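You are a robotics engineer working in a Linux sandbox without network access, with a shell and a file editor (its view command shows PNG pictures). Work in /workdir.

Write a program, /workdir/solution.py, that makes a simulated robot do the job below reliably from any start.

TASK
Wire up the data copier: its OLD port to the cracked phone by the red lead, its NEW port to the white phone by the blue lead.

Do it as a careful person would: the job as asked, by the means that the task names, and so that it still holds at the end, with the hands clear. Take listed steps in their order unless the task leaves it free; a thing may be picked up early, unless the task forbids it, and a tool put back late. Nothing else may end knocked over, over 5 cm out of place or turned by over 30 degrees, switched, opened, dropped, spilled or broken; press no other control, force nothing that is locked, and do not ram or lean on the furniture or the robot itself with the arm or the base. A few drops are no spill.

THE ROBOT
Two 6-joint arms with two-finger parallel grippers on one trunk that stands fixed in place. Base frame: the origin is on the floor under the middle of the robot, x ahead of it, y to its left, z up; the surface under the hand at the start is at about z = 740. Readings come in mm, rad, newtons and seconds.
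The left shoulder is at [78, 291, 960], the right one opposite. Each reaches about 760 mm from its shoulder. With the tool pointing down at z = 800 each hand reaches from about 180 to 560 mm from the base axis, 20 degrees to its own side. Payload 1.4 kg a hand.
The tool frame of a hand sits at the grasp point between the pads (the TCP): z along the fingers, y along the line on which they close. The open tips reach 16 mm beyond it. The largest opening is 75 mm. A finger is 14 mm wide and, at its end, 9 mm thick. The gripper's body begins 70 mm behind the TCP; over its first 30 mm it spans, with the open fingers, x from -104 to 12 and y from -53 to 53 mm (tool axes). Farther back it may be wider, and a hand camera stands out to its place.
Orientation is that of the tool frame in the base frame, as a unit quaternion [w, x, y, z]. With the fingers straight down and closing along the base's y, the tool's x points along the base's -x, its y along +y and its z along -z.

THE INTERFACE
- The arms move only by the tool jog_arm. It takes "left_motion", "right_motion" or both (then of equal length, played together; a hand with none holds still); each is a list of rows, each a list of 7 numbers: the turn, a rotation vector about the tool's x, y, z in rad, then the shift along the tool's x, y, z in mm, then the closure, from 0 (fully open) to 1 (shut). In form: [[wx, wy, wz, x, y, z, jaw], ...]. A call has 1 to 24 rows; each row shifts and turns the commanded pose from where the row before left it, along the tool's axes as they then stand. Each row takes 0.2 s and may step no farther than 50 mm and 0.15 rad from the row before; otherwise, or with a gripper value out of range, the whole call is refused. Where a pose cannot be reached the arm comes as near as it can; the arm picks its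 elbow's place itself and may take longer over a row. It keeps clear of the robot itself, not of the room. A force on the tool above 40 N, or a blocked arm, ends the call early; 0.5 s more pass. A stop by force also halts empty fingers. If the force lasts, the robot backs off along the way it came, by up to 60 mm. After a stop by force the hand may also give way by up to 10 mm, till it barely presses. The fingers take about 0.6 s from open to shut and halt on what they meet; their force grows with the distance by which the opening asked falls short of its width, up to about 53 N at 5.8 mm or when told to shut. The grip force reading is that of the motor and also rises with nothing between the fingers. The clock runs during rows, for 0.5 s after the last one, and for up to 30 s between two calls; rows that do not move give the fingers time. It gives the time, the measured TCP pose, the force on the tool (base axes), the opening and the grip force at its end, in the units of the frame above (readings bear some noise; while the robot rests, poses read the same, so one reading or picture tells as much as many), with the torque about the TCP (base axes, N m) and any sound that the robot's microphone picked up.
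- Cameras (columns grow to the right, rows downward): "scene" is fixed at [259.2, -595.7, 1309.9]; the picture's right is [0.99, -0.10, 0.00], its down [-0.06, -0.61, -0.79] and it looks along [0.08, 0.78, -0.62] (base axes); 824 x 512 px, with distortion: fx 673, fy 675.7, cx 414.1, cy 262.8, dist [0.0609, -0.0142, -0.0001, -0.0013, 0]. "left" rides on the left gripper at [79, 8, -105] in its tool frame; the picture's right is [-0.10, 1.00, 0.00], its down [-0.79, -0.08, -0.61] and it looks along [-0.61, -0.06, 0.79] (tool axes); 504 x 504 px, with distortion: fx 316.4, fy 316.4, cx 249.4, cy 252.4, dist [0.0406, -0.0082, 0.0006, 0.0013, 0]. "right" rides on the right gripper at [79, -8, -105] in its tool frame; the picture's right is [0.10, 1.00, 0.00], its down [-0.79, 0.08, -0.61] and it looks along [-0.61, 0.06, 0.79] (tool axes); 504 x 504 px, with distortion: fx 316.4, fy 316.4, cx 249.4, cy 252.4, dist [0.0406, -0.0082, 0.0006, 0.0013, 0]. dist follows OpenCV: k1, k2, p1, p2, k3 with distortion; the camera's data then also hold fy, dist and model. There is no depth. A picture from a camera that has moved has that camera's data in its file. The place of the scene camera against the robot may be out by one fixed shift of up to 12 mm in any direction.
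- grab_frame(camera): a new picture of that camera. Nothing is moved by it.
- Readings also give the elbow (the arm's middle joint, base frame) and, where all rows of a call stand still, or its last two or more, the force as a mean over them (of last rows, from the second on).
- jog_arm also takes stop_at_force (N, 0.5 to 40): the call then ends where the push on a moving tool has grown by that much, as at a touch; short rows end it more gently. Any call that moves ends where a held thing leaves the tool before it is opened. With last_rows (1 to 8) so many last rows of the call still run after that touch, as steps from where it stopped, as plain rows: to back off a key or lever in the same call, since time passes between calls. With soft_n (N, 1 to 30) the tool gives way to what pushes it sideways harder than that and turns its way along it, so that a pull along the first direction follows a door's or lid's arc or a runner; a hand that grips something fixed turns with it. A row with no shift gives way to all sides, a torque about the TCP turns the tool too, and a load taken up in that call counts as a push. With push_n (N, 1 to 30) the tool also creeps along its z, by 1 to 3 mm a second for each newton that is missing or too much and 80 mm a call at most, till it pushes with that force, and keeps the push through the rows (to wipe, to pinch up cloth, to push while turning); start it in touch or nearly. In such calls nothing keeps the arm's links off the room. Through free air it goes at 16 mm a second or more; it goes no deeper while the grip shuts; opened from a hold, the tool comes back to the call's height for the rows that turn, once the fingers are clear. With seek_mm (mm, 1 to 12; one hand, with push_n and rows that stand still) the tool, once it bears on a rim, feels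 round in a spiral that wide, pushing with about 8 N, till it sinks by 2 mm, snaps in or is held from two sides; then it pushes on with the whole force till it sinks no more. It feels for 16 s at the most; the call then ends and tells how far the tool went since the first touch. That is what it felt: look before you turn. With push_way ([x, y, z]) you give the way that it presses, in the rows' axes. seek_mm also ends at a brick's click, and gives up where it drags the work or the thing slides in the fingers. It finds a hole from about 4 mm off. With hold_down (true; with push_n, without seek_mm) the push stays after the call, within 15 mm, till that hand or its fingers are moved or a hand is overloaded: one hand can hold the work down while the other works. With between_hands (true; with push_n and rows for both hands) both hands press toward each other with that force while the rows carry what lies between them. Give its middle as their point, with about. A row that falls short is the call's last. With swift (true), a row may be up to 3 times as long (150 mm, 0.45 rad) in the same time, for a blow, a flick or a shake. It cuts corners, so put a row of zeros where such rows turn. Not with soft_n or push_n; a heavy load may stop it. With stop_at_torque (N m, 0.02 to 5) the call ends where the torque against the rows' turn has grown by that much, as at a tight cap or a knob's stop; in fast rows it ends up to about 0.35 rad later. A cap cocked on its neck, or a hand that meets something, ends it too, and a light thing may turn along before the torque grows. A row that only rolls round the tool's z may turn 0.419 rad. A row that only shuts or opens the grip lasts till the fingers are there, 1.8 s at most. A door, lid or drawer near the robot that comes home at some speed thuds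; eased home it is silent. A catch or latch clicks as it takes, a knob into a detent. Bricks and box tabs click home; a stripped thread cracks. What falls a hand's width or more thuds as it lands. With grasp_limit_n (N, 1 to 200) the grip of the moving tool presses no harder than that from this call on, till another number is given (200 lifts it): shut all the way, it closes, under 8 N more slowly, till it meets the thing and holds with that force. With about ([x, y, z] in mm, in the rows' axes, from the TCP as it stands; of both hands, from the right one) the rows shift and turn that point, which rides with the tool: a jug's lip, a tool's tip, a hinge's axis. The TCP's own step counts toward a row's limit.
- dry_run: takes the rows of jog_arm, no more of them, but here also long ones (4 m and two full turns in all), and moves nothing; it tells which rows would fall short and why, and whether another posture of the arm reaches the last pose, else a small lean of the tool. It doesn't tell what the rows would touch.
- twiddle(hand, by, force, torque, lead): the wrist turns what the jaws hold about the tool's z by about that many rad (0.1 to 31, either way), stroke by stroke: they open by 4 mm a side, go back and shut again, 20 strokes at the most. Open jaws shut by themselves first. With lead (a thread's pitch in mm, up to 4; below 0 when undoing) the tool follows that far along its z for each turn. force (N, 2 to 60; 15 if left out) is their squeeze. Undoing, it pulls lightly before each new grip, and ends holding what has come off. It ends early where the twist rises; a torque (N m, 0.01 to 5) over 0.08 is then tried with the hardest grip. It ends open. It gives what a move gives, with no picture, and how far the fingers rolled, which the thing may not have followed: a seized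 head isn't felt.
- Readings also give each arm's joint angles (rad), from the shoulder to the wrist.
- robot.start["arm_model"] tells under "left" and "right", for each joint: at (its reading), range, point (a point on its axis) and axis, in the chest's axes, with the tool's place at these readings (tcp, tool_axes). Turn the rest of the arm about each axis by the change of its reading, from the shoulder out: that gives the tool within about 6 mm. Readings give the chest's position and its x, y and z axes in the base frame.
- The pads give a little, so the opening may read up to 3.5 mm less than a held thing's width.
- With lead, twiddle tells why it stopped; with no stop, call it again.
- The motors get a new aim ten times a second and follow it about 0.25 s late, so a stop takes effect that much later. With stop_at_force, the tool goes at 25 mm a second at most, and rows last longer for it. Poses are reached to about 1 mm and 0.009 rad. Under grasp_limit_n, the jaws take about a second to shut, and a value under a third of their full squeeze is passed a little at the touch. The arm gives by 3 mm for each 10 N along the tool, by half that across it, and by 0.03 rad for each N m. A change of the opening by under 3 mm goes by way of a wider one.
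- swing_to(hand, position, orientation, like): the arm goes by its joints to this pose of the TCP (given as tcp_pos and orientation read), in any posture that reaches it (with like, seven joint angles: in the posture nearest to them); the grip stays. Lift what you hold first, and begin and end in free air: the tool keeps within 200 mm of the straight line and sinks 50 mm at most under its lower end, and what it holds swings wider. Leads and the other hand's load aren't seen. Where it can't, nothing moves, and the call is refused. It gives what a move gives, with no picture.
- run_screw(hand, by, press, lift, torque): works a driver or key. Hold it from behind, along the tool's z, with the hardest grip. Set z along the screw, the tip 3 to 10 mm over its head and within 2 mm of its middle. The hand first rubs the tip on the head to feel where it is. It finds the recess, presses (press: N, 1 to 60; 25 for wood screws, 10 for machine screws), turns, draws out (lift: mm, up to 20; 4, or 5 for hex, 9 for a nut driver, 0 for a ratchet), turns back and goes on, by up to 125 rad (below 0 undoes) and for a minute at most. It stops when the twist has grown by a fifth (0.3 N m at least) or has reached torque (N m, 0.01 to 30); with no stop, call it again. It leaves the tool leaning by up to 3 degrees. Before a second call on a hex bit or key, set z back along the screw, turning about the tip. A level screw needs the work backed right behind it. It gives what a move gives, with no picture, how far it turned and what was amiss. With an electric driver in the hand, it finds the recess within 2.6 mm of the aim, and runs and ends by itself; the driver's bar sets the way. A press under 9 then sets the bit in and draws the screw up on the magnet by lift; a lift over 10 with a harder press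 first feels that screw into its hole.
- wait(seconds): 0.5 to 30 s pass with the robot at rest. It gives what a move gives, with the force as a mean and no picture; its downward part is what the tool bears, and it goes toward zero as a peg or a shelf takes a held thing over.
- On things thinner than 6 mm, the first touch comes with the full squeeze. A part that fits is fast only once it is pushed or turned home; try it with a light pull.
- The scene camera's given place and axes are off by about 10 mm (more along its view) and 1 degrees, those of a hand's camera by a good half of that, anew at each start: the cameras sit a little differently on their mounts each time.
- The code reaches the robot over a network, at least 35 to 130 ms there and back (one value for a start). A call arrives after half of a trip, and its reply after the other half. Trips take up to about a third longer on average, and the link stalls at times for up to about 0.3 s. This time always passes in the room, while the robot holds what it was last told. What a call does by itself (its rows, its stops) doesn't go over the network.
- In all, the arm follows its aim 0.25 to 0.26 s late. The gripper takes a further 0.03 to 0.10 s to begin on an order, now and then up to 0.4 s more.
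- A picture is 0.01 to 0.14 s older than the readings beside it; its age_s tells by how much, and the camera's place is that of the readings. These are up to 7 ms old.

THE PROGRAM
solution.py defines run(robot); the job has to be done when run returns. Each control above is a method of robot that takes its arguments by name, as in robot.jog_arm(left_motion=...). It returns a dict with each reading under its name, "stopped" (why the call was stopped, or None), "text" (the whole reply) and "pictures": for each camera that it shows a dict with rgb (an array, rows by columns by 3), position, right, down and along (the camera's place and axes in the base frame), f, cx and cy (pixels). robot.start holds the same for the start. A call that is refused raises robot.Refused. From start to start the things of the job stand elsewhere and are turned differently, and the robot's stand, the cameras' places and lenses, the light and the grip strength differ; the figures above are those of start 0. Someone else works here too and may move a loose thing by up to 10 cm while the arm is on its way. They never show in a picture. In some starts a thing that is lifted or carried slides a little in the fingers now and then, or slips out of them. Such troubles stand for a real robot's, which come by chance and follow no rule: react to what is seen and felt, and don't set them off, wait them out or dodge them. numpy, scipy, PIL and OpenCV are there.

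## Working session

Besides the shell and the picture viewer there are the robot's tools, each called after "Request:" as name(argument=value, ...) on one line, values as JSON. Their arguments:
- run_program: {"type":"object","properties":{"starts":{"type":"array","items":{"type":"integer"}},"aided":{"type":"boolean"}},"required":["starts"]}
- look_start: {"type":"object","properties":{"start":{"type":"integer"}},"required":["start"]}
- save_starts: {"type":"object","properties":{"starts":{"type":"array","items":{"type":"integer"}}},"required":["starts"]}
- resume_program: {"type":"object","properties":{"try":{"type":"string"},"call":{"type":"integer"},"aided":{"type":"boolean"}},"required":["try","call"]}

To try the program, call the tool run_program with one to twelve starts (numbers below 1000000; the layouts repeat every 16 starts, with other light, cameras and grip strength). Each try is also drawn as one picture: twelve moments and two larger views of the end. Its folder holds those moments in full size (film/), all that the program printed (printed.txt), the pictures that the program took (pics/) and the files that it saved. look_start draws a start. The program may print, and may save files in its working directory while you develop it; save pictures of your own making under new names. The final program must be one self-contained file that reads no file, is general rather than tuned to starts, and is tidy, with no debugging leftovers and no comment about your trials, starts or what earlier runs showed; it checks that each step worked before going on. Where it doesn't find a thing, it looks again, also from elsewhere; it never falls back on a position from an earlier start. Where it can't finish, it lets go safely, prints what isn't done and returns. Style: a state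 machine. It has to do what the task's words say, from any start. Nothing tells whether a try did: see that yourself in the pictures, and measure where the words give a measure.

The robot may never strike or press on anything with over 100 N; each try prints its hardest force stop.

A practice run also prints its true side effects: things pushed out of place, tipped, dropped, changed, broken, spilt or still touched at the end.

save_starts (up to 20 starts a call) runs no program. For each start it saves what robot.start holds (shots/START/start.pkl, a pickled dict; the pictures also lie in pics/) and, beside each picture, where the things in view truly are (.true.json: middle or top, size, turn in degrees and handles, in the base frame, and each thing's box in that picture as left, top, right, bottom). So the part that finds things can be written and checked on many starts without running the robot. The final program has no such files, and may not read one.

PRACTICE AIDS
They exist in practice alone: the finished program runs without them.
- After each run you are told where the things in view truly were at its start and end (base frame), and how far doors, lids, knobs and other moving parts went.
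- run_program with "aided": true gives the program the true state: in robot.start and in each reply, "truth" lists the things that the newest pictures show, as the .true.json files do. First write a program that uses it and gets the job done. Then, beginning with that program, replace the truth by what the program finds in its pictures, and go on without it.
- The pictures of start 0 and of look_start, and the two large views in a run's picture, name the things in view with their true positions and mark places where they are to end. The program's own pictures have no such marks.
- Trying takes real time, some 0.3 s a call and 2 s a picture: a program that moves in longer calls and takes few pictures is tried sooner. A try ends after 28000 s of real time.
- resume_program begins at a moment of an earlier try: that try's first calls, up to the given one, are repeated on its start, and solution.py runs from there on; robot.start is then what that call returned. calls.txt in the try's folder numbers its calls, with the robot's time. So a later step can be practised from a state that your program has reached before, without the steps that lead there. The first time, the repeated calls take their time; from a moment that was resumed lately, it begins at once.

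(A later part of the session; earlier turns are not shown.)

```bash
cd /workdir && cat rig.py world.py sight.py
```

```text
from plan import *

STIFFNESS = np.array([80, 80, 80, 11, 11, 11]) * 1000.0  # of the joints, N mm for each rad


class Setback(Exception):
    """A step did not work as it should."""


class Hand:
    """One arm. Its moves are given as true poses and sent as rows along straight lines of its joints."""

    def __init__(self, robot, world, side):
        self.robot, self.world, self.side, self.chain = robot, world, side, world.chains[side]
        self.command, self.lag = world.joints[side], np.zeros(6)
        self.jaw, self.heard = 0.0, ''

    @property
    def joints(self):
        return self.world.joints[self.side]

    @property
    def width(self):
        return self.world.openings[self.side]

    def play(self, way, pace):
        """Sends the command through these joints, by pace mm a row at most; gives the reason if it was stopped."""
        poses = [self.chain.pose(self.command)]
        for first, last in zip([self.command] + way, way):
            line = [self.chain.pose(joints) for joints in np.linspace(first, last, 9)]
            steps = np.array([offset(a, b) for a, b in zip(line, line[1:])])
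            rows = 8 * max(np.linalg.norm(steps[:, :3], axis=1).max() / pace, np.linalg.norm(steps[:, 3:], axis=1).max() / 0.13)
            poses += [self.chain.pose(joints) for joints in np.linspace(first, last, int(rows) + 2)[1:]]
        rows = [[*map(float, np.roll(offset(a, b), 3)), self.jaw] for a, b in zip(poses, poses[1:])]
        self.command = way[-1]
        for first in range(0, len(rows), 24):
            reply = self.robot.jog_arm(**{self.side + '_motion': rows[first:first + 24]})
            self.world.follow(self.side, reply)
            self.heard += str(reply.get('heard', ''))
            if reply['stopped']:
                self.command, self.lag = self.joints, np.zeros(6)
                return reply['stopped']
            if 'out of reach' in reply['text']:
                self.command = self.joints + self.lag
                return 'out of reach' if first + 24 < len(rows) else None
        return None

    def set_opening(self, opening):
        self.jaw = float(1 - opening / 75)
        self.play([self.command] * 2, 10)

    def travel(self, goal, pace=35):
        """Goes to these joints through free air."""
        way = route(self.world, self.side, goal, max(self.width, 75 * (1 - self.jaw)))
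        if way is None:
            raise Setback('there is no clear way')
        self.lag = np.zeros(6)
        stopped = self.play(way, pace)
        trace('travel', self.side, trace.route, 'err', deg(offset(self.world.tool(self.side, goal), self.world.tool(self.side))))
        if stopped:
            raise Setback('the arm was stopped on its way')
        if np.linalg.norm(offset(self.chain.pose(goal), self.chain.pose(self.joints)) * (1, 1, 1, 200, 200, 200)) > 14:
            self.command = self.joints

    def go(self, tool, pace=35):
        self.travel(self.world.joints_for(self.side, tool)[0], pace)

    def command_for(self, tool, force=(0, 0, 0), point=(0, 0, 0)):
        """The command under which the soft joints hold the tool at this pose while a point of it pushes."""
        joints = self.world.joints_for(self.side, tool)[0]
        slopes = self.chain.jacobian(joints + self.world.joint_errors[self.side])[1]
        force = tool[:3, :3].T @ force
        low, high = self.chain.limits.T
        return np.clip(joints + self.lag + slopes.T @ np.r_[force, np.cross(point, force)] / STIFFNESS, low, high)

    def steer(self, tool, pace=8):
        """Makes a short move in free air, and learns by how much the joints trail their command."""
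        stopped = self.play([self.command_for(tool)], pace)
        self.lag = np.clip(self.command - self.joints, -0.08, 0.08)
        return stopped
from vis import *
from models import *
from arm import *
import copy
from collections import namedtuple

Plug = namedtuple('Plug', 'kind colour device port partner')
PLUGS = {
    'wide red plug': Plug(WIDE, RED, 'copier', (0, 32, 38.8), 'small red plug'),
    'small red plug': Plug(SMALL, RED, 'cracked phone', (0, 0, 33.7), 'wide red plug'),
    'wide blue plug': Plug(WIDE, BLUE, 'copier', (0, -32, 38.8), 'small blue plug'),
    'small blue plug': Plug(SMALL, BLUE, 'white phone', (0, 0, 33.7), 'wide blue plug'),
}
DEVICES = ('copier', 'cracked phone', 'white phone')
SIDES = ('left', 'right')
SOLIDS = {'plate': plate_solids(), 'copier': copier_solids(),
          'cracked phone': phone_solids(BLACK), 'white phone': phone_solids(WHITE),
          **{name: plug_solids(plug.kind, plug.colour) for name, plug in PLUGS.items()}}
ARM_PARTS = [(side, part) for side in SIDES for part in ('joints', 'base', 'play', 'mount')]
BLOCKS = {name: np.arange(6 * i, 6 * i + 6) for i, name in enumerate([*ARM_PARTS, *SOLIDS])}


def spread(mm, degrees):
    """Standard deviations of a pose, from one or three numbers each for shift and turn."""
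    return np.r_[np.broadcast_to(mm, 3), np.broadcast_to(degrees, 3) * DEGREE]


PLAY = spread(1.2, 0.25)


def carry_over(pose):
    """Turns a small step of a frame into the step of another that sits at pose within it."""
    back = inverse(pose)
    matrix = np.kron(np.eye(2), back[:3, :3])
    matrix[:3, 3:] = np.cross(back[:3, 3], back[:3, :3].T).T
    return matrix


def told_pose(reply, side):
    w, x, y, z = reply[side + '_orientation']
    return frame(reply[side + '_tcp_pos'], Rot.from_quat([x, y, z, w]).as_matrix())


class World:
    """One Kalman filter over the arms' errors, the cameras' mounts and the poses of the things.

    The pose of the held plug is kept in the frame of the tool at work, all others in the base frame.
    """

    def __init__(self, start):
        self.chains = {side: Chain(start, side) for side in SIDES}
        self.side, self.held, self.seated, self.last_tool = 'right', None, set(), None
        self.poses, self.joints, self.joint_errors, self.openings = {}, {}, {}, {}
        self.doubt = np.eye(6 * len(BLOCKS))
        self.place('plate', frame(start['chest position']), spread(2, 0.1))
        for side, chain in self.chains.items():
            self.joints[side], self.joint_errors[side] = chain.zero, np.zeros(6)
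            self.forget((side, 'joints'), np.full(6, 2.5 * DEGREE))
            self.place((side, 'base'), frame(chain.points[0]), spread(8, 1.5))
            self.place((side, 'play'), np.eye(4), PLAY)
            mount = inverse(told_pose(start, side)) @ Picture(start['pictures'][side]).told
            self.place((side, 'mount'), mount, spread((5, 5, 9), 0.6))
            self.follow(side, start)

    def copy(self):
        """A twin on which a guess can be tried."""
        twin = copy.copy(self)
        twin.poses, twin.joint_errors, twin.doubt = dict(self.poses), dict(self.joint_errors), self.doubt.copy()
        return twin

    def adopt(self, twin):
        vars(self).update(vars(twin))

    def forget(self, name, sigma):
        self.doubt[BLOCKS[name]] = self.doubt[:, BLOCKS[name]] = 0
        self.loosen(name, sigma)

    def loosen(self, name, sigma):
        self.doubt[BLOCKS[name], BLOCKS[name]] += sigma ** 2

    def place(self, name, pose, sigma):
        self.poses[name] = pose
        self.forget(name, sigma)

    def follow(self, side, reply):
        """Takes in an arm's readings; the farther it went, the less its last play tells."""
        joints = np.array(reply[side + '_joint angles'])[self.chains[side].live]
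        kept, play = 0.9 * np.exp(-np.abs(joints - self.joints[side]).max() / 0.3), (side, 'play')
        self.joints[side], self.openings[side] = joints, reply[side + '_width']
        self.poses[play] = nudge(np.eye(4), kept * offset(np.eye(4), self.poses[play]))
        self.doubt[BLOCKS[play]] *= kept
        self.doubt[:, BLOCKS[play]] *= kept
        self.loosen(play, PLAY * np.sqrt(1 - kept ** 2))

    def stand(self, side):
        """How the arm truly stands against its model."""
        return self.poses[side, 'base'] @ frame(-self.chains[side].points[0])

    def tool(self, side=None, joints=None):
        """The true pose of a tool, by default of the one at work and as it now stands."""
        side = side or self.side
        joints = self.joints[side] if joints is None else joints
        return self.stand(side) @ self.chains[side].pose(joints + self.joint_errors[side]) @ self.poses[side, 'play']

    def camera(self):
        return self.tool() @ self.poses[self.side, 'mount']

    def pose(self, name):
        return self.tool() @ self.poses[name] if name == self.held else self.poses[name]

    def port(self, name):
        """The pose of this plug when it is home."""
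        return self.poses[PLUGS[name].device] @ frame(PLUGS[name].port)

    def joints_for(self, side, tool):
        """The joint readings at which the tool truly has this pose, and how far they miss it."""
        chain, target = self.chains[side], inverse(self.stand(side)) @ tool @ inverse(self.poses[side, 'play'])
        joints, miss = chain.solve(target, chain.facing(target[:3, 3]))
        return joints - self.joint_errors[side], miss

    def scene(self):
        """The names of the known things, and their solids and poses."""
        names = [name for name in SOLIDS if name in self.poses]
        things = [(SOLIDS[name], self.pose(name)) for name in names]
        return names + ['hand'], things + [(hand_solids(self.openings[self.side]), self.tool())]

    def outline(self, picture, wanted, spacing):
        names, things = self.scene()
        indices = [names.index(name) for name in wanted if name in names]
        points = outline_points(picture, self.camera(), things, indices, spacing)
        points['name'] = np.array(names)[points['thing']]
        return points

    def slopes(self, picture, points):
        """How each outline point moves along its normal with each number of the filter."""
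        side, tool, to_camera = self.side, self.tool(), inverse(self.camera())
        by_tool = np.zeros((6, len(self.doubt)))
        by_tool[:, BLOCKS[side, 'joints']] = self.chains[side].jacobian(self.joints[side] + self.joint_errors[side])[1]
        by_tool[:, BLOCKS[side, 'base']] = carry_over(inverse(self.poses[side, 'base']) @ tool)
        by_tool[:, BLOCKS[side, 'play']] = np.eye(6)
        by_arm = carry_over(self.poses[side, 'mount']) @ by_tool
        slopes = np.zeros((len(points['name']), len(self.doubt)))
        for name in sorted(set(points['name'])):
            mine = np.flatnonzero(points['name'] == name)
            pose = to_camera @ (tool if name == 'hand' else self.pose(name))
            seen = apply(pose, points['local'][mine])
            slope = edge_slopes(picture, seen, points['normal'][mine])
            by_camera = -np.c_[slope, np.cross(seen, slope)]
            if name not in ('hand', self.held):
                slopes[mine] = by_camera @ by_arm
            slopes[np.ix_(mine, BLOCKS[side, 'mount'])] = by_camera
            if name != 'hand':
                slope = slope @ pose[:3, :3]
                slopes[np.ix_(mine, BLOCKS[name])] = np.c_[slope, np.cross(points['local'][mine], slope)]
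        return slopes

    def shift(self, step):
        for side in SIDES:
            self.joint_errors[side] = self.joint_errors[side] + step[BLOCKS[side, 'joints']]
        for name in self.poses:
            self.poses[name] = nudge(self.poses[name], step[BLOCKS[name]])

    def fit(self, picture, wanted, search=0, reaches=(5, 3, 2, 2)):
        """Fits the outlines of the wanted things to the picture; gives their weight and the share that fits.

        With search, the outline is first shifted as a whole by up to that many pixels. A plug is
        fitted alone, with the camera held still, and its blurred rim may be wider or narrower all round.
        """
        alone = wanted[0] in PLUGS
        free = BLOCKS[wanted[0]] if alone else np.arange(BLOCKS[DEVICES[-1]][-1] + 1)
        prior = np.eye(len(free) + 1) * (4 if alone else 1e6)
        prior[:-1, :-1] = np.linalg.inv(self.doubt[np.ix_(free, free)])
        gone, whole = np.zeros(len(prior)), np.zeros(len(self.doubt))
        for reach in ([None] if search else []) + list(reaches):
            points = self.outline(picture, wanted, (2.0 if alone else 3.0) if reach else 5.0)
            if len(points['name']) < 8:
                return 0.0, 0.0
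            if reach:
                errors, sure = find_edges(picture, points, reach)
            else:
                errors, sure, reach = points['normal'] @ best_shift(picture, points, search), 1.0, 10
            slopes, step = np.c_[self.slopes(picture, points)[:, free], np.ones(len(errors))], np.zeros(len(gone))
            for turn in range(5):
                outlier = ((errors - slopes @ step) / (0.3 * reach)) ** 2 if turn else 0
                weights = points['weight'] * sure / (1 + outlier) / (0.5 * reach) ** 2
                knowledge = prior + slopes.T @ (slopes * weights[:, None])
                step = np.linalg.solve(knowledge, slopes.T @ (weights * errors) - prior @ gone)
            gone[:-1] += step[:-1]
            whole[free] = step[:-1]
            self.shift(whole)
        self.doubt[np.ix_(free, free)] = np.linalg.inv(knowledge)[:-1, :-1]
        fits = (np.abs(errors - slopes @ step) < 1.0) & (sure > 0.3)
        trace.last = points, errors - slopes @ step, sure
        return float(points['weight'].sum()), float(np.average(fits, weights=points['weight']))
from world import *

LYING = spread((5, 5, 0.7), (5, 3, 12))
IN_PORT = spread((3, 0.5, 0.5), 1.5)
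IN_HAND = spread(1.5, 0.5)
SLID = spread((6, 1.5, 6), 0.7)


def on_height(picture, camera, pixels, z):
    """Where the rays through these pixels meet a level plane."""
    ways = picture.rays(pixels) @ camera[:3, :3].T
    return camera[:3, 3] + ways * ((z - camera[2, 3]) / np.minimum(ways[:, 2], -1e-3))[:, None]


def silhouette(picture, pose, solids):
    """A mask of the pixels that these solids cover, at this pose in the camera's frame."""
    mask = np.zeros(picture.size[::-1], np.uint8)
    for solid in solids:
        corners = apply(pose, solid.vertices)
        if corners[:, 2].min() > 5:
            cv2.fillConvexPoly(mask, cv2.convexHull((picture.project(corners) * 8).round().astype(np.int32)), 1, shift=3)
    return mask > 0


def copier_guesses(picture, camera):
    """Poses of the copier that would explain its red OLD and blue NEW label side by side, the best first."""
    cell, found = 4.0, []
    grid = np.stack([*np.mgrid[-120:121, -120:121] * cell, np.full((241, 241), 60.0)], axis=-1)
    for yaw in np.arange(36) * np.pi / 18:
        table = level(450, -80, TABLE_Z, yaw)
        seen = apply(inverse(camera) @ table, grid.reshape(-1, 3))
        pixels = np.where(seen[:, 2:] > 50, picture.project(seen), -9).reshape(241, 241, 2).astype(np.float32)
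        red, blue = (cv2.blur(cv2.remap(picture.masks[colour].astype(np.float32), pixels, None, cv2.INTER_LINEAR), (13, 7))
                     for colour in (RED, BLUE))
        pairs = np.roll(red, -8, axis=1) * np.roll(blue, 8, axis=1)
        best = np.unravel_index(pairs.argmax(), pairs.shape)
        found.append((pairs[best], table @ frame((grid[best][0] - 16.5, grid[best][1], 0))))
    guesses = []
    for score, pose in sorted(found, key=lambda guess: -guess[0]):
        if score > 0.04 and all(np.linalg.norm(offset(pose, other) * (1, 1, 0, 0, 0, 50)) > 35 for other in guesses):
            guesses.append(pose)
    return guesses[:3]


def best_guess(world, picture, name, poses, sigma, search=0, reaches=(6, 4, 3, 2, 2)):
    """Fits a thing from each of these poses; gives the best score and the world that goes with it."""
    best = 0.0, world
    for pose in poses:
        twin = world.copy()
        twin.place(name, pose, sigma)
        weight, share = twin.fit(picture, [name], search, reaches)
        best = max(best, (share * weight / (weight + 3), twin), key=lambda tried: tried[0])
    return best


def sight_hand(world, picture):
    """Finds how the camera truly sits on its hand from the outline of the fingers; tells whether that worked."""
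    mount, tried = (world.side, 'mount'), []
    for depth in (0, 7, -7, 14, -14, 21, -21):
        twin = world.copy()
        twin.poses[mount] = world.poses[mount] @ frame((0, 0, depth))
        tried.append((twin.fit(picture, ['hand'], 55, (10, 6, 4, 3, 2, 2))[1], twin))
    share, twin = max(tried, key=lambda guess: guess[0])
    trace('hand', world.side, share, deg(offset(world.poses[mount], twin.poses[mount])))
    if share > 0.7:
        world.adopt(twin)
    return share > 0.7


def sight_devices(world, picture):
    """Finds the devices that are not yet known: the copier by its labels, the phones in the row beside it."""
    if 'copier' not in world.poses:
        guesses = copier_guesses(picture, world.camera())
        score, twin = best_guess(world, picture, 'copier', guesses, spread((30, 30, 0.01), (0.01, 0.01, 6)), 10, (8, 6, 4, 3, 2, 2))
        trace('copier', score)
        if score < 0.55:
            return
        world.adopt(twin)
    for way in (1, -1):
        row = [world.poses['copier'] @ frame((0, way * y, 0)) for y in range(135, 300, 50)]
        known = [name for name in DEVICES[1:] if name in world.poses]
        if any(way * offset(world.poses['copier'], world.poses[name])[1] > 0 for name in known):
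            continue
        tried = {name: best_guess(world, picture, name, row, spread((15, 25, 0.01), (0.01, 0.01, 2)), 25, (4, 3, 2, 2))
                 for name in DEVICES[1:]}
        name = max(tried, key=lambda name: tried[name][0])
        trace(name, [round(t[0], 2) for t in tried.values()], name in tried[name][1].poses and deg(offset(tried[name][1].poses['copier'], tried[name][1].poses[name])))
        if name not in known and tried[name][0] > max(0.6, min(score for score, _ in tried.values()) + 0.1):
            world.adopt(tried[name][1])


def sight_plate(world, picture):
    """Measures where the edge of the arms' plate runs against the devices."""
    twin = world.copy()
    weight, share = twin.fit(picture, ['plate'], 35, (10, 5, 3, 2))
    trace('plate', weight, share, (inverse(world.poses['plate']) @ world.poses['copier'])[:2, 3], (inverse(twin.poses['plate']) @ twin.poses['copier'])[:2, 3])
    if weight > 5 and share > 0.6:
        world.adopt(twin)


def register(world, picture):
    """Finds the camera's true pose from the devices; tells whether that worked.

    If the readings mislead, they are trusted less and less, and the pose at the last picture is tried as well.
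    """
    play = world.side, 'play'
    for name in DEVICES:
        world.loosen(name, spread((0.15, 0.15, 0), (0, 0, 0.05)))
    points = world.outline(picture, DEVICES, 8.0)
    if points['weight'].sum() < 10:
        return False
    slopes = world.slopes(picture, points)
    guesses = [(surprise, world.tool()) for surprise in (0, 4, 10)]
    if world.last_tool is not None and np.linalg.norm(offset(world.last_tool, world.tool())) < 25:
        guesses.insert(2, (3, world.last_tool))
    best = 0.5, None
    for surprise, tool in guesses:
        twin = world.copy()
        twin.poses[play] = world.poses[play] @ inverse(world.tool()) @ tool
        twin.loosen(play, surprise * PLAY)
        doubt = np.sqrt(np.percentile(np.sum(slopes @ twin.doubt * slopes, axis=1), 80))
        search = np.clip(2.5 * doubt, 6, 90)
        weight, share = twin.fit(picture, DEVICES, search, (12, 8, 5, 3, 2, 2) if search > 20 else (5, 3, 2, 2))
        trace.fit = round(search), round(weight), round(share, 2)
        if surprise: trace('  surprise', surprise, trace.fit, best[0])
        best = max(best, (share - 0.2 * bool(surprise), twin), key=lambda tried: tried[0])
        if best[0] > 0.65:
            break
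    if best[1]:
        world.adopt(best[1])
        world.last_tool = world.tool()
    if not best[1]: trace('not registered', trace.fit)
    return bool(best[1])


def plug_patches(world, picture, colour):
    """The mask of a lead's colour, and the middles of those patches that are too thick for its cord."""
    camera, mask = world.camera(), picture.masks[colour].copy()
    printed = [solid for solid in SOLIDS['copier'] if solid.finish in (RED, BLUE, IGNORE)]
    mask &= ~silhouette(picture, inverse(camera) @ world.poses['copier'], printed)
    for name in world.seated:
        mask &= ~silhouette(picture, inverse(camera) @ world.poses[name], SOLIDS[name])
    depth = (on_height(picture, camera, np.c_[columns, rows], TABLE_Z + 5) - camera[:3, 3]) @ camera[:3, 2]
    radius = cv2.distanceTransform(mask.astype(np.uint8), cv2.DIST_L2, 5)[rows, columns] * depth / picture.focal[0]
    thick = np.zeros(mask.shape, np.uint8)
    thick[rows, columns] = (radius > 4.0) & (depth < 480)
    middles = cv2.connectedComponentsWithStats(cv2.dilate(thick, np.ones((3, 3), np.uint8)))[3]
    return mask, middles[1:]


def lying_guesses(world, picture, name, mask, pixel):
    """The two poses on the table in which the plug best explains the patch at this pixel."""
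    kind, camera, solids = PLUGS[name].kind, world.camera(), SOLIDS[name]
    middle, scored = on_height(picture, camera, pixel, TABLE_Z + kind.height / 2)[0], []
    for yaw in np.arange(24) * np.pi / 12:
        pose = level(*middle, yaw) @ frame((kind.length / 2, 0, 0))
        body, shell, tail = (silhouette(picture, inverse(camera) @ pose, part) for part in (solids[:1], solids[1:2], solids[2:]))
        cover = [np.count_nonzero(mask & part) / (np.count_nonzero(part) + 3) for part in (body, tail & ~body, shell & ~body)]
        scored.append((cover[0] + 0.3 * cover[1] - 0.2 * cover[2], pose))
    return [pose for score, pose in sorted(scored, key=lambda guess: -guess[0])[:2] if score > 0.6]


def in_view(world, picture, name):
    """Whether the whole plug lies within the picture."""
    corners = apply(inverse(world.camera()) @ world.pose(name), np.vstack([solid.vertices for solid in SOLIDS[name][:3]]))
    pixels = picture.project(corners)
    return corners[:, 2].min() > 20 and pixels.min() > 4 and (pixels < picture.size - 5).all()


def sight_lying(world, picture, colour):
    """Finds the plugs of a lead that lie on the table; gives the names of those that were seen well."""
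    loose = [name for name, plug in PLUGS.items() if plug.colour == colour and name not in (world.held, *world.seated)]
    bare = world.copy()
    for name in loose:
        bare.poses.pop(name, None)
    mask, patches = plug_patches(bare, picture, colour)
    found = {}
    for pixel in patches:
        tried = [(*best_guess(bare, picture, name, lying_guesses(bare, picture, name, mask, pixel), LYING), name) for name in loose]
        score, twin, name = max(tried, key=lambda guess: guess[0])
        if score > 0.3: trace(' patch', pixel.round(), [(n, round(s, 2)) for s, _, n in tried])
        if score > found.get(name, (0.66,))[0] and in_view(twin, picture, name):
            found[name] = score, twin.poses[name]
    for name, (_, pose) in found.items():
        world.place(name, pose, LYING)
        trace.plug(world, name)
    return set(found)


def sight_near(world, picture, name, pose, sigma, search=0):
    """Fits a plug that should be near this pose; tells whether it is there."""
    score, twin = best_guess(world, picture, name, [pose], sigma, search, (4, 3, 2, 2))
    trace.score = round(score, 2)
    if score > 0.62:
        world.adopt(twin)
    return score > 0.62


def sight_held(world, picture, hold):
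    """Fits the held plug where it sat in the fingers, or nearby if it has plainly slid; tells whether it is seen."""
    score, twin = best_guess(world, picture, world.held, [hold], IN_HAND, 0, (4, 3, 2, 2))
    if score < 0.7:
        other, slid = best_guess(world, picture, world.held, [hold], SLID, 15, (4, 3, 2, 2))
        if other > max(0.7, score + 0.2):
            score, twin = other, slid
    trace.score = round(score, 2)
    if score > 0.62:
        world.adopt(twin)
    return score > 0.62
```

```bash
cd /workdir && cat vis.py models.py arm.py trace.py.txt dev.py mk.sh ev.sh seg.sh
```

```text
import numpy as np, cv2
from scipy.spatial import ConvexHull
from scipy.spatial.transform import Rotation as Rot

TABLE_Z = 740.0
DEGREE = np.pi / 180
TABLE_COLOUR = np.array([99, 131, 106], np.float32)  # pictures are balanced so that the green table looks like this

def rotation(vector):
    return cv2.Rodrigues(np.asarray(vector, float))[0]

def rotvec(matrix):
    return Rot.from_matrix(matrix).as_rotvec()

def frame(position=(0, 0, 0), axes=np.eye(3)):
    pose = np.eye(4)
    pose[:3, :3], pose[:3, 3] = axes, position
    return pose

def axes_from(rows):
    """The rotation whose x, y and z axes are nearest to these three vectors."""
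    return Rot.from_matrix(np.array(rows, float).T).as_matrix()

def inverse(pose):
    return frame(-pose[:3, :3].T @ pose[:3, 3], pose[:3, :3].T)

def apply(pose, points):
    return np.asarray(points, float) @ pose[:3, :3].T + pose[:3, 3]

def nudge(pose, step):
    """The pose shifted by step[:3] and turned by step[3:], both in its own axes."""
    return pose @ frame(step[:3], rotation(step[3:]))

def offset(pose, other):
    """The step that nudges pose into other."""
    between = inverse(pose) @ other
    return np.r_[between[:3, 3], rotvec(between[:3, :3])]

def level(x, y, z, yaw):
    return frame((x, y, z), rotation((0, 0, yaw)))

def yaw_of(pose):
    return float(np.arctan2(pose[1, 0], pose[0, 0]))

TABLE, UNKNOWN, METAL, BLACK, SCREEN, WHITE, RED, BLUE, FINGER, IGNORE = range(10)

def contrast_table():
    """For each pair of finishes, the mix of R, G and B that is higher on the first."""
    mix = np.zeros((10, 10, 3))
    def rule(firsts, seconds, weights):
        for a in firsts:
            for b in seconds:
                mix[a, b], mix[b, a] = weights, np.negative(weights)
    grey = (1 / 3, 1 / 3, 1 / 3)
    rule([WHITE, METAL], [BLACK, FINGER], grey)
    rule([WHITE], [SCREEN], grey)
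    rule([UNKNOWN], [FINGER], grey)
    rule([TABLE], [METAL, WHITE, SCREEN], (-0.8, 1.3, -0.5))
    rule([TABLE], [BLACK, FINGER], (-0.5, 1.2, -0.2))
    rule([RED], [TABLE, UNKNOWN, METAL, BLACK, SCREEN, WHITE, FINGER, BLUE], (0.6, -0.4, -0.2))
    rule([BLUE], [TABLE, UNKNOWN, METAL, BLACK, SCREEN, WHITE, FINGER], (-0.4, -0.35, 0.75))
    return mix

CONTRAST = contrast_table()

def box(xs, ys, zs, corner=0.0, bevel=0.0, upright=2):
    """Vertices of a box, its edges along one axis rounded by corner, the others by bevel."""
    spans = np.sort(np.array([xs, ys, zs], float), axis=1)
    a, b = [axis for axis in range(3) if axis != upright]
    arc = np.linspace(0, np.pi / 2, 4 if corner > 3 else 3 if corner else 1)
    levels = [(bevel, 0), (0.29 * bevel, 0.29 * bevel), (0, bevel)] if bevel else [(0, 0)]
    points = []
    for inset, drop in levels:
        for height in (spans[upright, 0] + drop, spans[upright, 1] - drop):
            for i, j in ((0, 0), (0, 1), (1, 0), (1, 1)):
                for angle in arc:
                    point = np.full(3, height)
                    point[a] = spans[a, i] + (1 - 2 * i) * (corner - (corner - inset) * np.cos(angle))
                    point[b] = spans[b, j] + (1 - 2 * j) * (corner - (corner - inset) * np.sin(angle))
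                    points.append(point)
    return np.array(points)

class Solid:
    def __init__(self, vertices, finish, weight=1.0):
        self.vertices, self.finish, self.weight = np.asarray(vertices, float), finish, weight
        self.planes = np.unique(ConvexHull(self.vertices).equations.round(5), axis=0)

class Picture:
    def __init__(self, shot):
        lens = np.array([[shot['f'], 0, shot['cx']], [0, shot.get('fy', shot['f']), shot['cy']], [0, 0, 1.]])
        self.focal, self.centre = lens[[0, 1], [0, 1]], lens[:2, 2]
        self.size = np.array(shot['rgb'].shape[1::-1])
        maps = cv2.initUndistortRectifyMap(lens, np.asarray(shot.get('dist', [0] * 5), float), None, lens, tuple(self.size), cv2.CV_32FC1)
        self.rgb = cv2.remap(np.asarray(shot['rgb'], np.float32), *maps, cv2.INTER_CUBIC, borderMode=cv2.BORDER_REPLICATE)
        self.rgb = cv2.GaussianBlur(self.rgb, (0, 0), 0.6)
        red, green, blue = cv2.split(self.rgb)
        table = (green > 1.12 * red) & (green > 1.05 * blue) & (green > 25)
        if table.mean() > 0.03:
            self.rgb *= TABLE_COLOUR / np.median(self.rgb[table], axis=0)
        self.told = frame(shot['position'], axes_from([shot['right'], shot['down'], shot['along']]))
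        red, green, blue = cv2.split(self.rgb)
        self.masks = {RED: (red > 1.65 * green + 8) & (red > 1.65 * blue + 8), BLUE: (blue > 1.5 * red + 8) & (blue > 1.22 * green + 6)}
    def project(self, points):
        return points[:, :2] / points[:, 2:] * self.focal + self.centre
    def rays(self, pixels):
        pixels = np.asarray(pixels, float).reshape(-1, 2)
        return np.c_[(pixels - self.centre) / self.focal, np.ones(len(pixels))]
    def sample(self, pixels):
        pixels = pixels.astype(np.float32)
        return cv2.remap(self.rgb, pixels[..., 0], pixels[..., 1], cv2.INTER_LINEAR, borderMode=cv2.BORDER_REPLICATE)

def cast(picture, camera, things, pixels):
    """What each pixel shows: the index of the thing and of its solid, its finish and its depth."""
    rays = picture.rays(pixels)
    sink = -(rays @ camera[2, :3])
    depth = np.where(sink > 0.02, (camera[2, 3] - TABLE_Z + 0.3) / np.maximum(sink, 0.02), 1e5)
    finish = np.where(depth < 1e5, TABLE, UNKNOWN)
    owner = np.full((len(rays), 2), -1)
    for t, (solids, pose) in enumerate(things):
        to_thing = inverse(pose) @ camera
        to_camera, ways = inverse(to_thing), rays @ to_thing[:3, :3].T
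        for s, solid in enumerate(solids):
            corners = apply(to_camera, solid.vertices)
            near = np.arange(len(rays))
            if corners[:, 2].max() < 1: continue
            if corners[:, 2].min() > 1:
                outline = picture.project(corners)
                near = np.flatnonzero(((pixels >= outline.min(0)) & (pixels <= outline.max(0))).all(1))
            slope = ways[near] @ solid.planes[:, :3].T
            reach = -(solid.planes[:, :3] @ to_thing[:3, 3] + solid.planes[:, 3]) / np.where(slope == 0, 1e-9, slope)
            enter, leave = np.where(slope < 0, reach, 0).max(1), np.where(slope >= 0, reach, 1e6).min(1)
            hit = (enter <= leave) & (enter < depth[near])
            depth[near[hit]], finish[near[hit]], owner[near[hit]] = enter[hit], solid.finish, (t, s)
    return owner, finish, depth

def outline_points(picture, camera, things, wanted, spacing=3.0):
    """Points on the visible outlines of the wanted things, with the contrast that each should show."""
    found = []
    for t in wanted:
        solids, pose = things[t]
        to_camera = inverse(camera) @ pose
        for s, solid in enumerate(solids):
            corners = apply(to_camera, solid.vertices)
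            if not solid.weight or corners[:, 2].min() < 15:
                continue
            flat = picture.project(corners)
            ring = cv2.convexHull(flat.astype(np.float32), returnPoints=False).ravel()
            after = np.roll(ring, -1)
            sides = flat[after] - flat[ring]
            lengths = np.maximum(np.linalg.norm(sides, axis=1), 1e-6)
            ends = np.cumsum(lengths)
            marks = np.arange(spacing / 2, min(ends[-1], 4000), spacing)
            k = np.searchsorted(ends, marks)
            share = 1 - (ends[k] - marks) / lengths[k]
            z0, z1 = corners[ring[k], 2], corners[after[k], 2]
            share = (share * z0 / (share * z0 + (1 - share) * z1))[:, None]
            local = solid.vertices[ring[k]] * (1 - share) + solid.vertices[after[k]] * share
            normal = np.c_[sides[k, 1], -sides[k, 0]] / lengths[k, None]
            found.append(np.c_[local, picture.project(apply(to_camera, local)), normal, np.tile([t, s, solid.weight], (len(k), 1)), ring[k], after[k], share])
    found = np.vstack(found) if found else np.zeros((0, 13))
    found = found[((found[:, 3:5] > 4) & (found[:, 3:5] < picture.size - 5)).all(1)]
    pixel, normal, n = found[:, 3:5], found[:, 5:7], len(found)
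    along = normal[:, ::-1] * (1, -1)
    probes = [pixel - 0.3 * normal, pixel + 0.3 * normal, pixel + 0.3 * normal + 1.5 * along, pixel + 0.3 * normal - 1.5 * along, pixel + 3 * normal, pixel - 3 * normal]
    owner, finish, depth = cast(picture, camera, things, np.vstack(probes))
    owner, finish, depth = owner.reshape(6, n, 2), finish.reshape(6, n), depth.reshape(6, n)
    finish[(finish == TABLE) & (depth > depth[0] + 260)] = UNKNOWN
    mix = CONTRAST[finish[0], finish[1]]
    keep = (owner[0] == found[:, 7:9]).all(1) & mix.any(1) & (finish[2] == finish[1]) & (finish[3] == finish[1])
    keep &= ~((owner[1:, :, 0] != owner[0, :, 0]) & (owner[1:, :, 0] >= 0) & (depth[1:] < depth[0] - 3)).any(0)
    for colour, mask in picture.masks.items():
        stray = cv2.dilate(mask.astype(np.uint8), np.ones((5, 5), np.uint8))[pixel[:, 1].round().astype(int), pixel[:, 0].round().astype(int)] > 0
        keep &= ~stray | (finish == colour).any(0)
    found[(finish[4] != finish[1]) | (finish[5] != finish[0]), 9] *= 0.4
    found = found[keep]
    return dict(local=found[:, :3], pixel=found[:, 3:5], normal=found[:, 5:7], thing=found[:, 7].astype(int), solid=found[:, 8].astype(int), weight=found[:, 9], mix=mix[keep], bary=found[:, 10:13])

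def find_edges(picture, points, reach):
    """For each outline point, how far along its normal the edge lies, and how sure that is."""
    steps = np.arange(-reach - 1, reach + 1.01, 0.5)
    normal = points['normal']
    line = points['pixel'][:, None] + steps[None, :, None] * normal[:, None]
    along = (normal[:, ::-1] * (1, -1))[:, None]
    colours = (picture.sample(line) + picture.sample(line + along) + picture.sample(line - along)) / 3
    profile = np.einsum('nkc,nc->nk', colours, points['mix'])
    fall, steps = profile[:, :-2] - profile[:, 2:], steps[1:-1]
    peak = (fall[:, 1:-1] >= fall[:, :-2]) & (fall[:, 1:-1] > fall[:, 2:])
    score = np.where(peak, np.clip(fall[:, 1:-1], 0, 25), 0) * np.exp(-(steps[1:-1] / reach) ** 2)
    k, n = score.argmax(1) + 1, np.arange(len(fall))
    before, top, after = fall[n, k - 1], fall[n, k], fall[n, k + 1]
    shift = steps[k] + 0.25 * (before - after) / np.minimum(before - 2 * top + after, -1e-6)
    sure = np.where(score.max(1) > 0, np.clip((top - 2.0) / 6.0, 0, 1), 0)
    return np.where(sure > 0, shift, 0), sure

def edge_slopes(picture, points_in_camera, normal):
    """How the edge's place along its normal changes as the point moves in the camera's axes."""
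    x, y, z = points_in_camera.T
    n = normal * picture.focal
    return np.c_[n[:, 0] / z, n[:, 1] / z, -(n[:, 0] * x + n[:, 1] * y) / z ** 2]

def best_shift(picture, points, reach):
    """The shift in the picture at which the outline fits best."""
    smooth = cv2.GaussianBlur(picture.rgb, (0, 0), 1.2)
    gx, gy = cv2.Sobel(smooth, -1, 1, 0, scale=0.125), cv2.Sobel(smooth, -1, 0, 1, scale=0.125)
    r = int(reach)
    gx, gy = [cv2.copyMakeBorder(g, r, r, r, r, cv2.BORDER_CONSTANT) for g in (gx, gy)]
    total = np.zeros((2 * r + 1, 2 * r + 1), np.float32)
    for (u, v), (nx, ny), mix in zip(points['pixel'].round().astype(int), points['normal'].astype(np.float32), points['mix'].astype(np.float32)):
        window = np.s_[v:v + 2 * r + 1, u:u + 2 * r + 1]
        dx, dy = gx[window] @ mix, gy[window] @ mix
        total += np.clip(-(dx * nx + dy * ny) - np.abs(dx * ny - dy * nx), 0, 5)
    v, u = np.unravel_index(total.argmax(), total.shape)
    return np.array([u - r, v - r])
from vis import *
from collections import namedtuple

def span(middle, half):
    return middle - half, middle + half

def copier_solids():
    """Origin: on the table under the middle of the port face; x points into the device."""
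    solids = [Solid(box((0, 88.8), span(0, 64.8), (0, 59.9), 1.5, 1.5), BLACK, 0.5),
              Solid(box((-0.05, 0), span(0, 63.4), (2.0, 58.6)), WHITE)]
    for y, colour in ((32, RED), (-32, BLUE)):
        solids += [Solid(box((-0.1, 0), span(y, 25.0), (21.1, 56.6), 2.8, upright=0), colour),
                   Solid(box((-0.15, 0), span(y, 22.9), (23.2, 54.5), 1.5, upright=0), WHITE),
                   Solid(box((-0.2, 0), span(y, 6.7), span(38.8, 2.9)), BLACK, 3),
                   Solid(box((-0.2, 0), span(y, 15), (3.5, 20.2)), IGNORE, 0),
                   Solid(box((3.7, 29.3), span(y, 24.7), (59.9, 60), 2.5), colour)]
    return solids

def phone_solids(finish):
    """A phone in its holder. Origin: on the table under its port; x points into the phone."""
    solids = [Solid(box((6.5, 153.6), span(0, 45.5), (0, 6.2)), METAL, 0.3),
              Solid(box((14.5, 140), span(0, 29.5), (6.2, 27.2)), BLACK),
              Solid(box((0, 155.5), span(0, 37.8), (27.2, 40.6), 9.9, 1.5), finish),
              Solid(box((3.8, 149.8), span(0, 34.1), (40.6, 40.7)), SCREEN)]
    if finish == BLACK:
        solids += [Solid(box((-0.1, 0), span(0, 5.8), span(33.7, 3.0)), WHITE, 3),
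                   Solid(box((-0.2, 0), span(0, 4.3), span(33.7, 1.3)), BLACK, 3)]
    else:
        solids += [Solid(box((-0.2, 0), span(0, 5.0), span(33.7, 1.85)), BLACK, 5)]
    for side in (1, -1):
        solids += [Solid(box((66.3, 104.8), (side * 38.2, side * 44.7), (6.2, 37.3)), BLACK),
                   Solid(box((69.4, 91.3), (side * 45.5, side * 67.7), (0, 3.2)), METAL)]
    return solids

def plate_solids():
    """The plate on which the arms stand, in the chest's frame; its front is cut into pieces that fit into a view."""
    heights = (-166, -102)
    front = [Solid(box((145, 162), span(y, 35), heights), BLACK, 0.3) for y in range(-385, 420, 70)]
    return [Solid(box((-160, 145), span(0, 420), heights), BLACK, 0)] + front

PlugKind = namedtuple('PlugKind', 'length width height shell_length shell_width shell_height grip')
WIDE = PlugKind(30, 17, 9, 10, 12, 4.5, 21)
SMALL = PlugKind(26, 13, 8, 8, 8.3, 2.6, 11)

def plug_solids(kind, colour):
    """Origin: the middle of the shoulder between body and metal shell; x points to the tip."""
    turn = np.arange(10) * np.pi / 5
    def rod(x0, r0, x1, r1):
        return np.vstack([np.c_[np.full(10, x), r * np.cos(turn), r * np.sin(turn)] for x, r in ((x0, r0), (x1, r1))])
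    return [Solid(box((-kind.length, 0), span(0, kind.width / 2), span(0, kind.height / 2), 2.4, 2.4, upright=0), colour),
            Solid(box((0, kind.shell_length), span(0, kind.shell_width / 2), span(0, kind.shell_height / 2)), METAL, 0.3),
            Solid(rod(-kind.length, 3.3, -kind.length - 8, 2.5), colour, 0.5),
            Solid(rod(-kind.length - 8, 2.6, -kind.length - 14, 3.0), colour, 0)]

FINGER_SECTIONS = [(16, 7, -5.3, 2.7), (-11, 7, -26, 7.4), (-55, 7, -57, 25.2), (-58, 7, -104, 25)]

def hand_solids(opening):
    """The fingers, from sections (z, rear x, front x, thickness), and the gripper's body, in the tool frame."""
    solids = [Solid(box((-104, 12), (-65, 65), (-110, -55)), IGNORE, 0)]
    for side in (1, -1):
        for i in range(3):
            corners = [(x, side * (opening / 2 + y), z) for z, rear, front, thick in FINGER_SECTIONS[i:i + 2]
                       for x in (rear, front) for y in (0, thick)]
            solids.append(Solid(corners, FINGER, (1, 0.3, 0)[i]))
    return solids
from vis import *
class Chain:
    """Forward and inverse kinematics of one arm."""
    def __init__(self, start, side):
        model = start['arm_model'][side]
        self.live = [i for i, (low, high) in enumerate(model['range']) if high > low]
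        chest = frame(start['chest position'], axes_from(start['chest axes']))
        self.points = apply(chest, np.array(model['point'])[self.live])
        self.axes = np.array(model['axis'])[self.live] @ chest[:3, :3].T
        self.axes /= np.linalg.norm(self.axes, axis=1)[:, None]
        self.zero = np.array(model['at'])[self.live]
        self.limits = np.array(model['range'])[self.live]
        self.tool = chest @ frame(model['tcp'], axes_from(model['tool_axes']))
    def walk(self, joints):
        moved, points, axes = np.eye(4), [], []
        for point, axis, angle in zip(self.points, self.axes, joints - self.zero):
            points.append(apply(moved, point))
            axes.append(moved[:3, :3] @ axis)
            turn = rotation(axis * angle)
            moved = moved @ frame(point - turn @ point, turn)
        return moved @ self.tool, np.array(points), np.array(axes)
    def pose(self, joints):
        return self.walk(joints)[0]
    def jacobian(self, joints):
        """The tool's pose and its motion, in its own axes, for each joint's turn."""
        tool, points, axes = self.walk(joints)
        return tool, np.hstack([np.cross(axes, tool[:3, 3] - points) @ tool[:3, :3], axes @ tool[:3, :3]]).T
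    def facing(self, point):
        """A middling posture whose arm points toward this place."""
        now, wanted = self.tool[:2, 3] - self.points[0, :2], point[:2] - self.points[0, :2]
        turn = np.arctan2(now[0] * wanted[1] - now[1] * wanted[0], now @ wanted)
        return np.array([self.zero[0] + turn * self.axes[0, 2], 0.6, 1.6, 0.5, 1.57, 0.0])
    def solve(self, target, guess):
        joints, scale = np.array(guess, float), np.array([1, 1, 1, 200, 200, 200])
        for _ in range(30):
            tool, slopes = self.jacobian(joints)
            error, slopes = offset(tool, target) * scale, slopes * scale[:, None]
            if np.abs(error).max() < 0.01:
                break
            step = np.linalg.solve(slopes.T @ slopes + 25 * np.eye(6), slopes.T @ error)
            joints += step * min(1, 0.3 / np.abs(step).max())
        return joints, float(np.abs(error).max())
import pickle, time, numpy as np
np.set_printoptions(precision=1,suppress=True,linewidth=200)
def deg(v): return np.asarray(v)*[1,1,1,57.3,57.3,57.3]
class Trace:
    spy=None;fit=None;score=None;route=None;out=None
    def __call__(s,*a):
        if s.spy: print(f'c{len(s.spy.log)-1} p{s.spy.n}',*[round(x,2) if isinstance(x,float) else x for x in a],file=s.out,flush=True)
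        else: print(*a)
    states={}
    def state(s,j,state):
        import copy
        s('STATE',state.__name__,j.name)
        if not s.spy:return
        job={k:v for k,v in vars(j).items() if k not in('robot','world','hands')};job['grip']=j.grip and tuple(j.grip);job['towing']=j.towing and tuple(j.towing);job['faults']=[tuple(g) for g in j.faults]
        s.states[len(s.spy.log)-1]=copy.deepcopy(dict(state=state.__name__,job=job,world={k:v for k,v in vars(j.world).items() if k!='chains'},chains={k:vars(c) for k,c in j.world.chains.items()},hands={k:{a:b for a,b in vars(h).items() if a not in('robot','world','chain')} for k,h in j.hands.items()}))
    def truth(s,name):
        t=s.spy and s.spy.truth.get(name);return t and(*t['centre'],(t.get('yaw',0)+270)%360-180,t.get('tilt'))
    def plug(s,w,name):
        k=PLUGS[name].kind;P=w.pose(name)
        s('   ',name,apply(P,((k.shell_length-k.length-8)/2,0,0)),Rot.from_matrix(P[:3,:3]).as_euler('ZYX',degrees=True),s.truth(name) or '')
    def grip(s,j):
        T=j.grip.tool;s('  grip',j.name,j.grip.side,'tilt',round(np.degrees(np.arcsin(-T[2,0]))),'turn',round(np.degrees(np.arctan2(-T[0,1],T[1,1]))),'open',j.grip.opening,'tow',bool(j.towing),apply(inverse(j.world.poses['copier']),[j.world.poses[n][:3,3] for n in (j.name,PLUGS[j.name].partner) if n in j.world.poses])[:,:2].ravel().round())
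    def held(s,j):
        w=j.world;H=w.poses[j.name];r=s.spy.last
        s('   tip',deg(offset(w.port(j.name),w.tool()@H@frame((PLUGS[j.name].kind.shell_length,0,0)))),'H',H[[0,2],3],round(np.degrees(np.arctan2(H[2,0],-H[0,0])),1),s.fit[2],s.score,'F',(np.array(r[w.side+'_contact_force'])@w.poses['copier'][:3,:3]).round(),(s.truth(j.name) or [''])[-1])
trace=Trace()
class Spy:
    def __init__(s,robot):
        s.r=robot;s.start=robot.start;s.Refused=robot.Refused;s.log=[('start',robot.start)];s.n=0;s.truth={};s.last=robot.start
    def __getattr__(s,name):
        def call(**k):
            r=getattr(s.r,name)(**k);r['args']=k;s.log.append((name,r));s.n+=bool(r.get('pictures'))
            for t in r.get('truth',[]):s.truth[t['name']]=t
            if 'left_width' in r:s.last=r
            if r.get('stopped') or r.get('heard'):trace('  !!',(r.get('stopped') or '').replace('stopped in ','').replace('the commanded pose is now the measured one',''),r.get('heard') or '')
            for l in r['text'].split('\n'):
                if 'out of reach' in l:trace('  !!',l[:200])
            return r
        return call
plain_run=run
def thaw(robot,run,call):
    """The job as it stood at that call of an earlier run."""
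    import glob
    return thaw2(pickle.load(open(f'/workdir/runs/{run}/states.pkl','rb'))[call],robot)
def thaw2(st,robot=None):
    j=Job.__new__(Job);vars(j).update(st['job']);j.robot=robot;j.world=w=World.__new__(World);vars(w).update(st['world'])
    w.chains={}
    for k,v in st['chains'].items():w.chains[k]=Chain.__new__(Chain);vars(w.chains[k]).update(v)
    j.hands={}
    for k,v in st['hands'].items():j.hands[k]=Hand(robot,w,k);vars(j.hands[k]).update(v)
    j.grip=j.grip and Grip(*(j.grip+(36,))[:3]);j.towing=getattr(j,'towing',None) and Tow(*j.towing);j.faults=[Grip(*(g+(36,))[:3]) for g in getattr(j,'faults',[])]
    return j,st['state']
def run(robot):
    trace.spy=Spy(robot);trace.out=open('dev.txt','w')
    try: plain_run(trace.spy)
    finally: pickle.dump(trace.spy.log,open('log.pkl','wb'));pickle.dump(trace.states,open('states.pkl','wb'));trace('END t',trace.spy.last['t'],'cpu',time.process_time());trace.out.close()
#!/bin/bash
# usage: mk.sh [extra files] -> solution.py (development build with trace + Spy)
cat trace.py.txt vis.py models.py arm.py world.py sight.py plan.py rig.py job.py "$@" dev.py | grep -vE "^from (vis|models|arm|world|sight|rig|plan|job) import" > solution.py; python3 -c "import solution"
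#!/bin/bash
# key events of a run
for d in runs/$1$([[ $1 == *start* ]] || echo "*"); do echo "== $d"; grep -E "${2:-SETBACK|STATE (tow|set_down|recover|draw|inspect)|grip |!!|plate|home|slid|surprise|not reg|END|lay at|tow to}" $d/dev.txt | grep -v "STATE tow" | cut -c1-150 | sed -E 's/np.float64//g'; done
seg () 
{ 
    awk -v a=$2 -v b=$3 '{c=substr($1,2)+0} c>=a&&c<=b' runs/$1/dev.txt | sed -E 's/np.float64//g' | cut -c1-150
}
```

```bash
cd /workdir && . seg.sh; ./ev.sh 026 "SETBACK|STATE (enter|seat|release|draw)|END"; seg 026_start6 50 100
```

```text
== runs/026_start5
c32 p14 STATE enter wide red plug
c36 p16 STATE seat wide red plug
c40 p18 STATE release wide red plug
c66 p30 STATE enter small red plug
c74 p34 STATE seat small red plug
c78 p36 STATE release small red plug
c136 p61 STATE enter small blue plug
c170 p78 SETBACK the tip did not find the port
c170 p78 STATE draw_out small blue plug
c183 p84 STATE enter small blue plug
c221 p103 STATE seat small blue plug
c225 p105 STATE release small blue plug
c251 p117 STATE enter wide blue plug
c279 p131 STATE seat wide blue plug
c281 p132 STATE release wide blue plug
c295 p138 END t 533.4 cpu 203.85
== runs/026_start6
c32 p14 STATE enter wide red plug
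c40 p18 STATE seat wide red plug
c44 p20 STATE release wide red plug
c72 p33 STATE enter small red plug
c86 p40 SETBACK the tip did not find the port
c86 p40 STATE draw_out small red plug
c99 p46 STATE enter small red plug
c121 p57 SETBACK the tip did not find the port
c121 p57 STATE draw_out small red plug
c134 p63 STATE enter small red plug
c162 p77 SETBACK the tip did not find the port
c162 p77 STATE draw_out small red plug
c199 p92 STATE enter small red plug
c211 p98 STATE seat small red plug
c215 p100 STATE release small red plug
c271 p124 STATE enter small blue plug
c307 p142 STATE seat small blue plug
c309 p143 STATE release small blue plug
c338 p156 STATE enter wide blue plug
c348 p161 STATE seat wide blue plug
c352 p163 STATE release wide blue plug
c368 p169 END t 689.4 cpu 268.52
== runs/026_start8
c34 p15 STATE enter wide red plug
c48 p22 STATE seat wide red plug
c52 p24 STATE release wide red plug
c80 p37 SETBACK the plug is not seen in the fingers
c108 p49 STATE enter small red plug
c128 p59 STATE seat small red plug
c132 p61 STATE release small red plug
c192 p87 STATE enter small blue plug
c218 p100 STATE seat small blue plug
c222 p102 STATE release small blue plug
c251 p115 STATE enter wide blue plug
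c261 p120 STATE seat wide blue plug
c265 p122 STATE release wide blue plug
c279 p128 END t 560.2 cpu 242.25
c50 p22 travel left (1, (7.5)) err [ 1.9 -0.   3.9 -0.1  0.6 -0.2]
c51 p23  patch [239. 157.] [('small red plug', 0.89)]
c51 p23     small red plug [505.9  -4.9 743.9] [-20.   -0.4   0.4] (505.0, -11.0, 744.0, -20.0, 90)
c51 p23   grip small red plug left tilt 28 turn 0 open 32 tow False [-52. 255.  -0.  32.]
c51 p23 STATE grasp small red plug
c52 p23 travel left (1, (32.1)) err [ 3.2 -0.7  0.6  0.2  0.5  0.2]
c53 p24   miss [-3.  -1.1 50.5] (7, 203, 0.91) 0.91
c53 p24     small red plug [505.9  -5.  743.5] [-19.8  -2.4  -0.7] (505.0, -11.0, 744.0, -20.0, 90)
c55 p25   miss [ 0.4 -1.8 31.5] (6, 221, 0.92) 0.9
c55 p25     small red plug [505.7  -4.9 743.6] [-19.8  -2.1   0.1] (505.0, -11.0, 744.0, -20.0, 90)
c57 p26   miss [ 0.   0.  10.7] (6, 232, 0.91) 0.9
c57 p26     small red plug [506.2  -5.5 743.6] [-20.1  -2.   -0.3] (505.0, -11.0, 744.0, -20.0, 90)
c59 p27   miss [-2.   0.7  0.2] (6, 219, 0.9) 0.9
c59 p27     small red plug [506.1  -5.2 743.6] [-19.8  -2.1  -0.4] (505.0, -11.0, 744.0, -20.0, 90)
c61 p28   miss [-1.9  0.7  0.2] (6, 219, 0.89) 0.9
c61 p28     small red plug [506.2  -5.2 743.6] [-19.9  -2.2  -0.4] (505.0, -11.0, 744.0, -20.0, 90)
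c62 p28   width 11.6
c64 p29    tip [-40.8  72.  -16.9  -0.3   0.2  24.7] H [-9.4 18.9] 27.7 0.9 0.81 F [ 0.  0. -1.] 90
c64 p29 STATE tow small red plug
c64 p29 STATE carry small red plug
c65 p29 travel left (1, (2.0)) err [ 1.1  1.1  4.4 -0.1 -0.2  0.1]
c66 p30    tip [-9.2  4.6 15.   0.1 -0.3  0.3] H [-9.3 18.8] 27.7 0.88 0.88 F [-2.  0.  0.] 90
c68 p31    tip [-8.6 -2.   2.1  0.   0.3 -0.1] H [-9.4 18.9] 27.7 0.91 0.81 F [ 1. -0. -1.] 90
c70 p32    tip [-3.9 -1.7  4.9  0.  -0.5 -0.1] H [-9.3 18.7] 27.7 0.87 0.8 F [ 7.  0. -1.] 91
c72 p33    tip [-5.1 -2.   0.3 -0.1 -0.  -0.1] H [-9.4 18.9] 27.7 0.89 0.82 F [-2.  1.  1.] 90
c72 p33 STATE enter small red plug
c74 p34    tip [-2.1 -1.9  0.7 -0.1  0.6 -0.2] H [-9.4 18.9] 27.7 0.85 0.86 F [-7. -0.  1.] 90
c76 p35    tip [-2.2 -1.7  0.6 -0.4  0.9 -0.4] H [-9.4 18.8] 27.7 0.87 0.86 F [-4.  0.  2.] 89
c78 p36    tip [-1.4 -0.6  0.8 -0.7  0.7 -0.4] H [-9.5 18.9] 27.7 0.85 0.88 F [-2. -1.  3.] 93
c79 p36   rock 7 1 [ 0.   6.  -2.6]
c80 p37    tip [-0.4 -0.1  1.5 -1.1 -0.  -0.6] H [-9.3 18.2] 27.6 0.84 0.69 F [2. 0. 0.] 93
c82 p38    tip [-0.4 -0.1  1.5 -1.1  0.1 -0.7] H [-9.3 18.2] 27.6 0.84 0.69 F [-13.  -1.   2.] 93
c84 p39    tip [-0.3 -0.2  1.5 -1.1  0.3 -0.6] H [-9.3 18.2] 27.6 0.84 0.69 F [-12.  -2.   4.] 93
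c86 p40    tip [-0.3 -0.1  1.4 -1.1  0.3 -0.7] H [-9.3 18.2] 27.6 0.84 0.69 F [-11.  -2.   4.] 93
c86 p40 SETBACK the tip did not find the port
c86 p40 STATE recover small red plug
c86 p40 STATE draw_out small red plug
c88 p41    tip [-0.4 -0.1  1.4 -0.8 -1.4 -0.3] H [-9.2 18.2] 27.6 0.84 0.69 F [ 5. -1.  0.] 95
c90 p42    tip [-42.2  -0.8 -21.8  -0.5   8.9   0.3] H [-9.1 19.7] 27.9 0.92 0.64 F [-3.  0.  1.] 85
c91 p42 STATE tow small red plug
c91 p42 STATE carry small red plug
c92 p42 travel left (1, (2.0)) err [ 1.3 -2.   0.5 -0.   0.7  0.1]
c93 p43    tip [-12.4  -1.   15.3   0.1   0.6   0. ] H [-9.7 18.4] 27.7 0.9 0.63 F [ 1.  0. -2.] 93
c95 p44    tip [-8.2 -1.  16.3  0.1 -0.1 -0. ] H [-9.7 18.4] 27.7 0.9 0.61 F [-2.  1.  1.] 94
c97 p45    tip [-5.4 -1.5  1.1  0.  -0.1 -0.1] H [-9.7 18.4] 27.7 0.87 0.56 F [-4. -0.  1.] 94
c99 p46    tip [-3.5 -1.1 -2.1 -0.   0.2 -0.1] H [-10.   18.5] 27.8 0.87 0.65 F [-3. -1.  1.] 93
c99 p46 STATE enter small red plug
```

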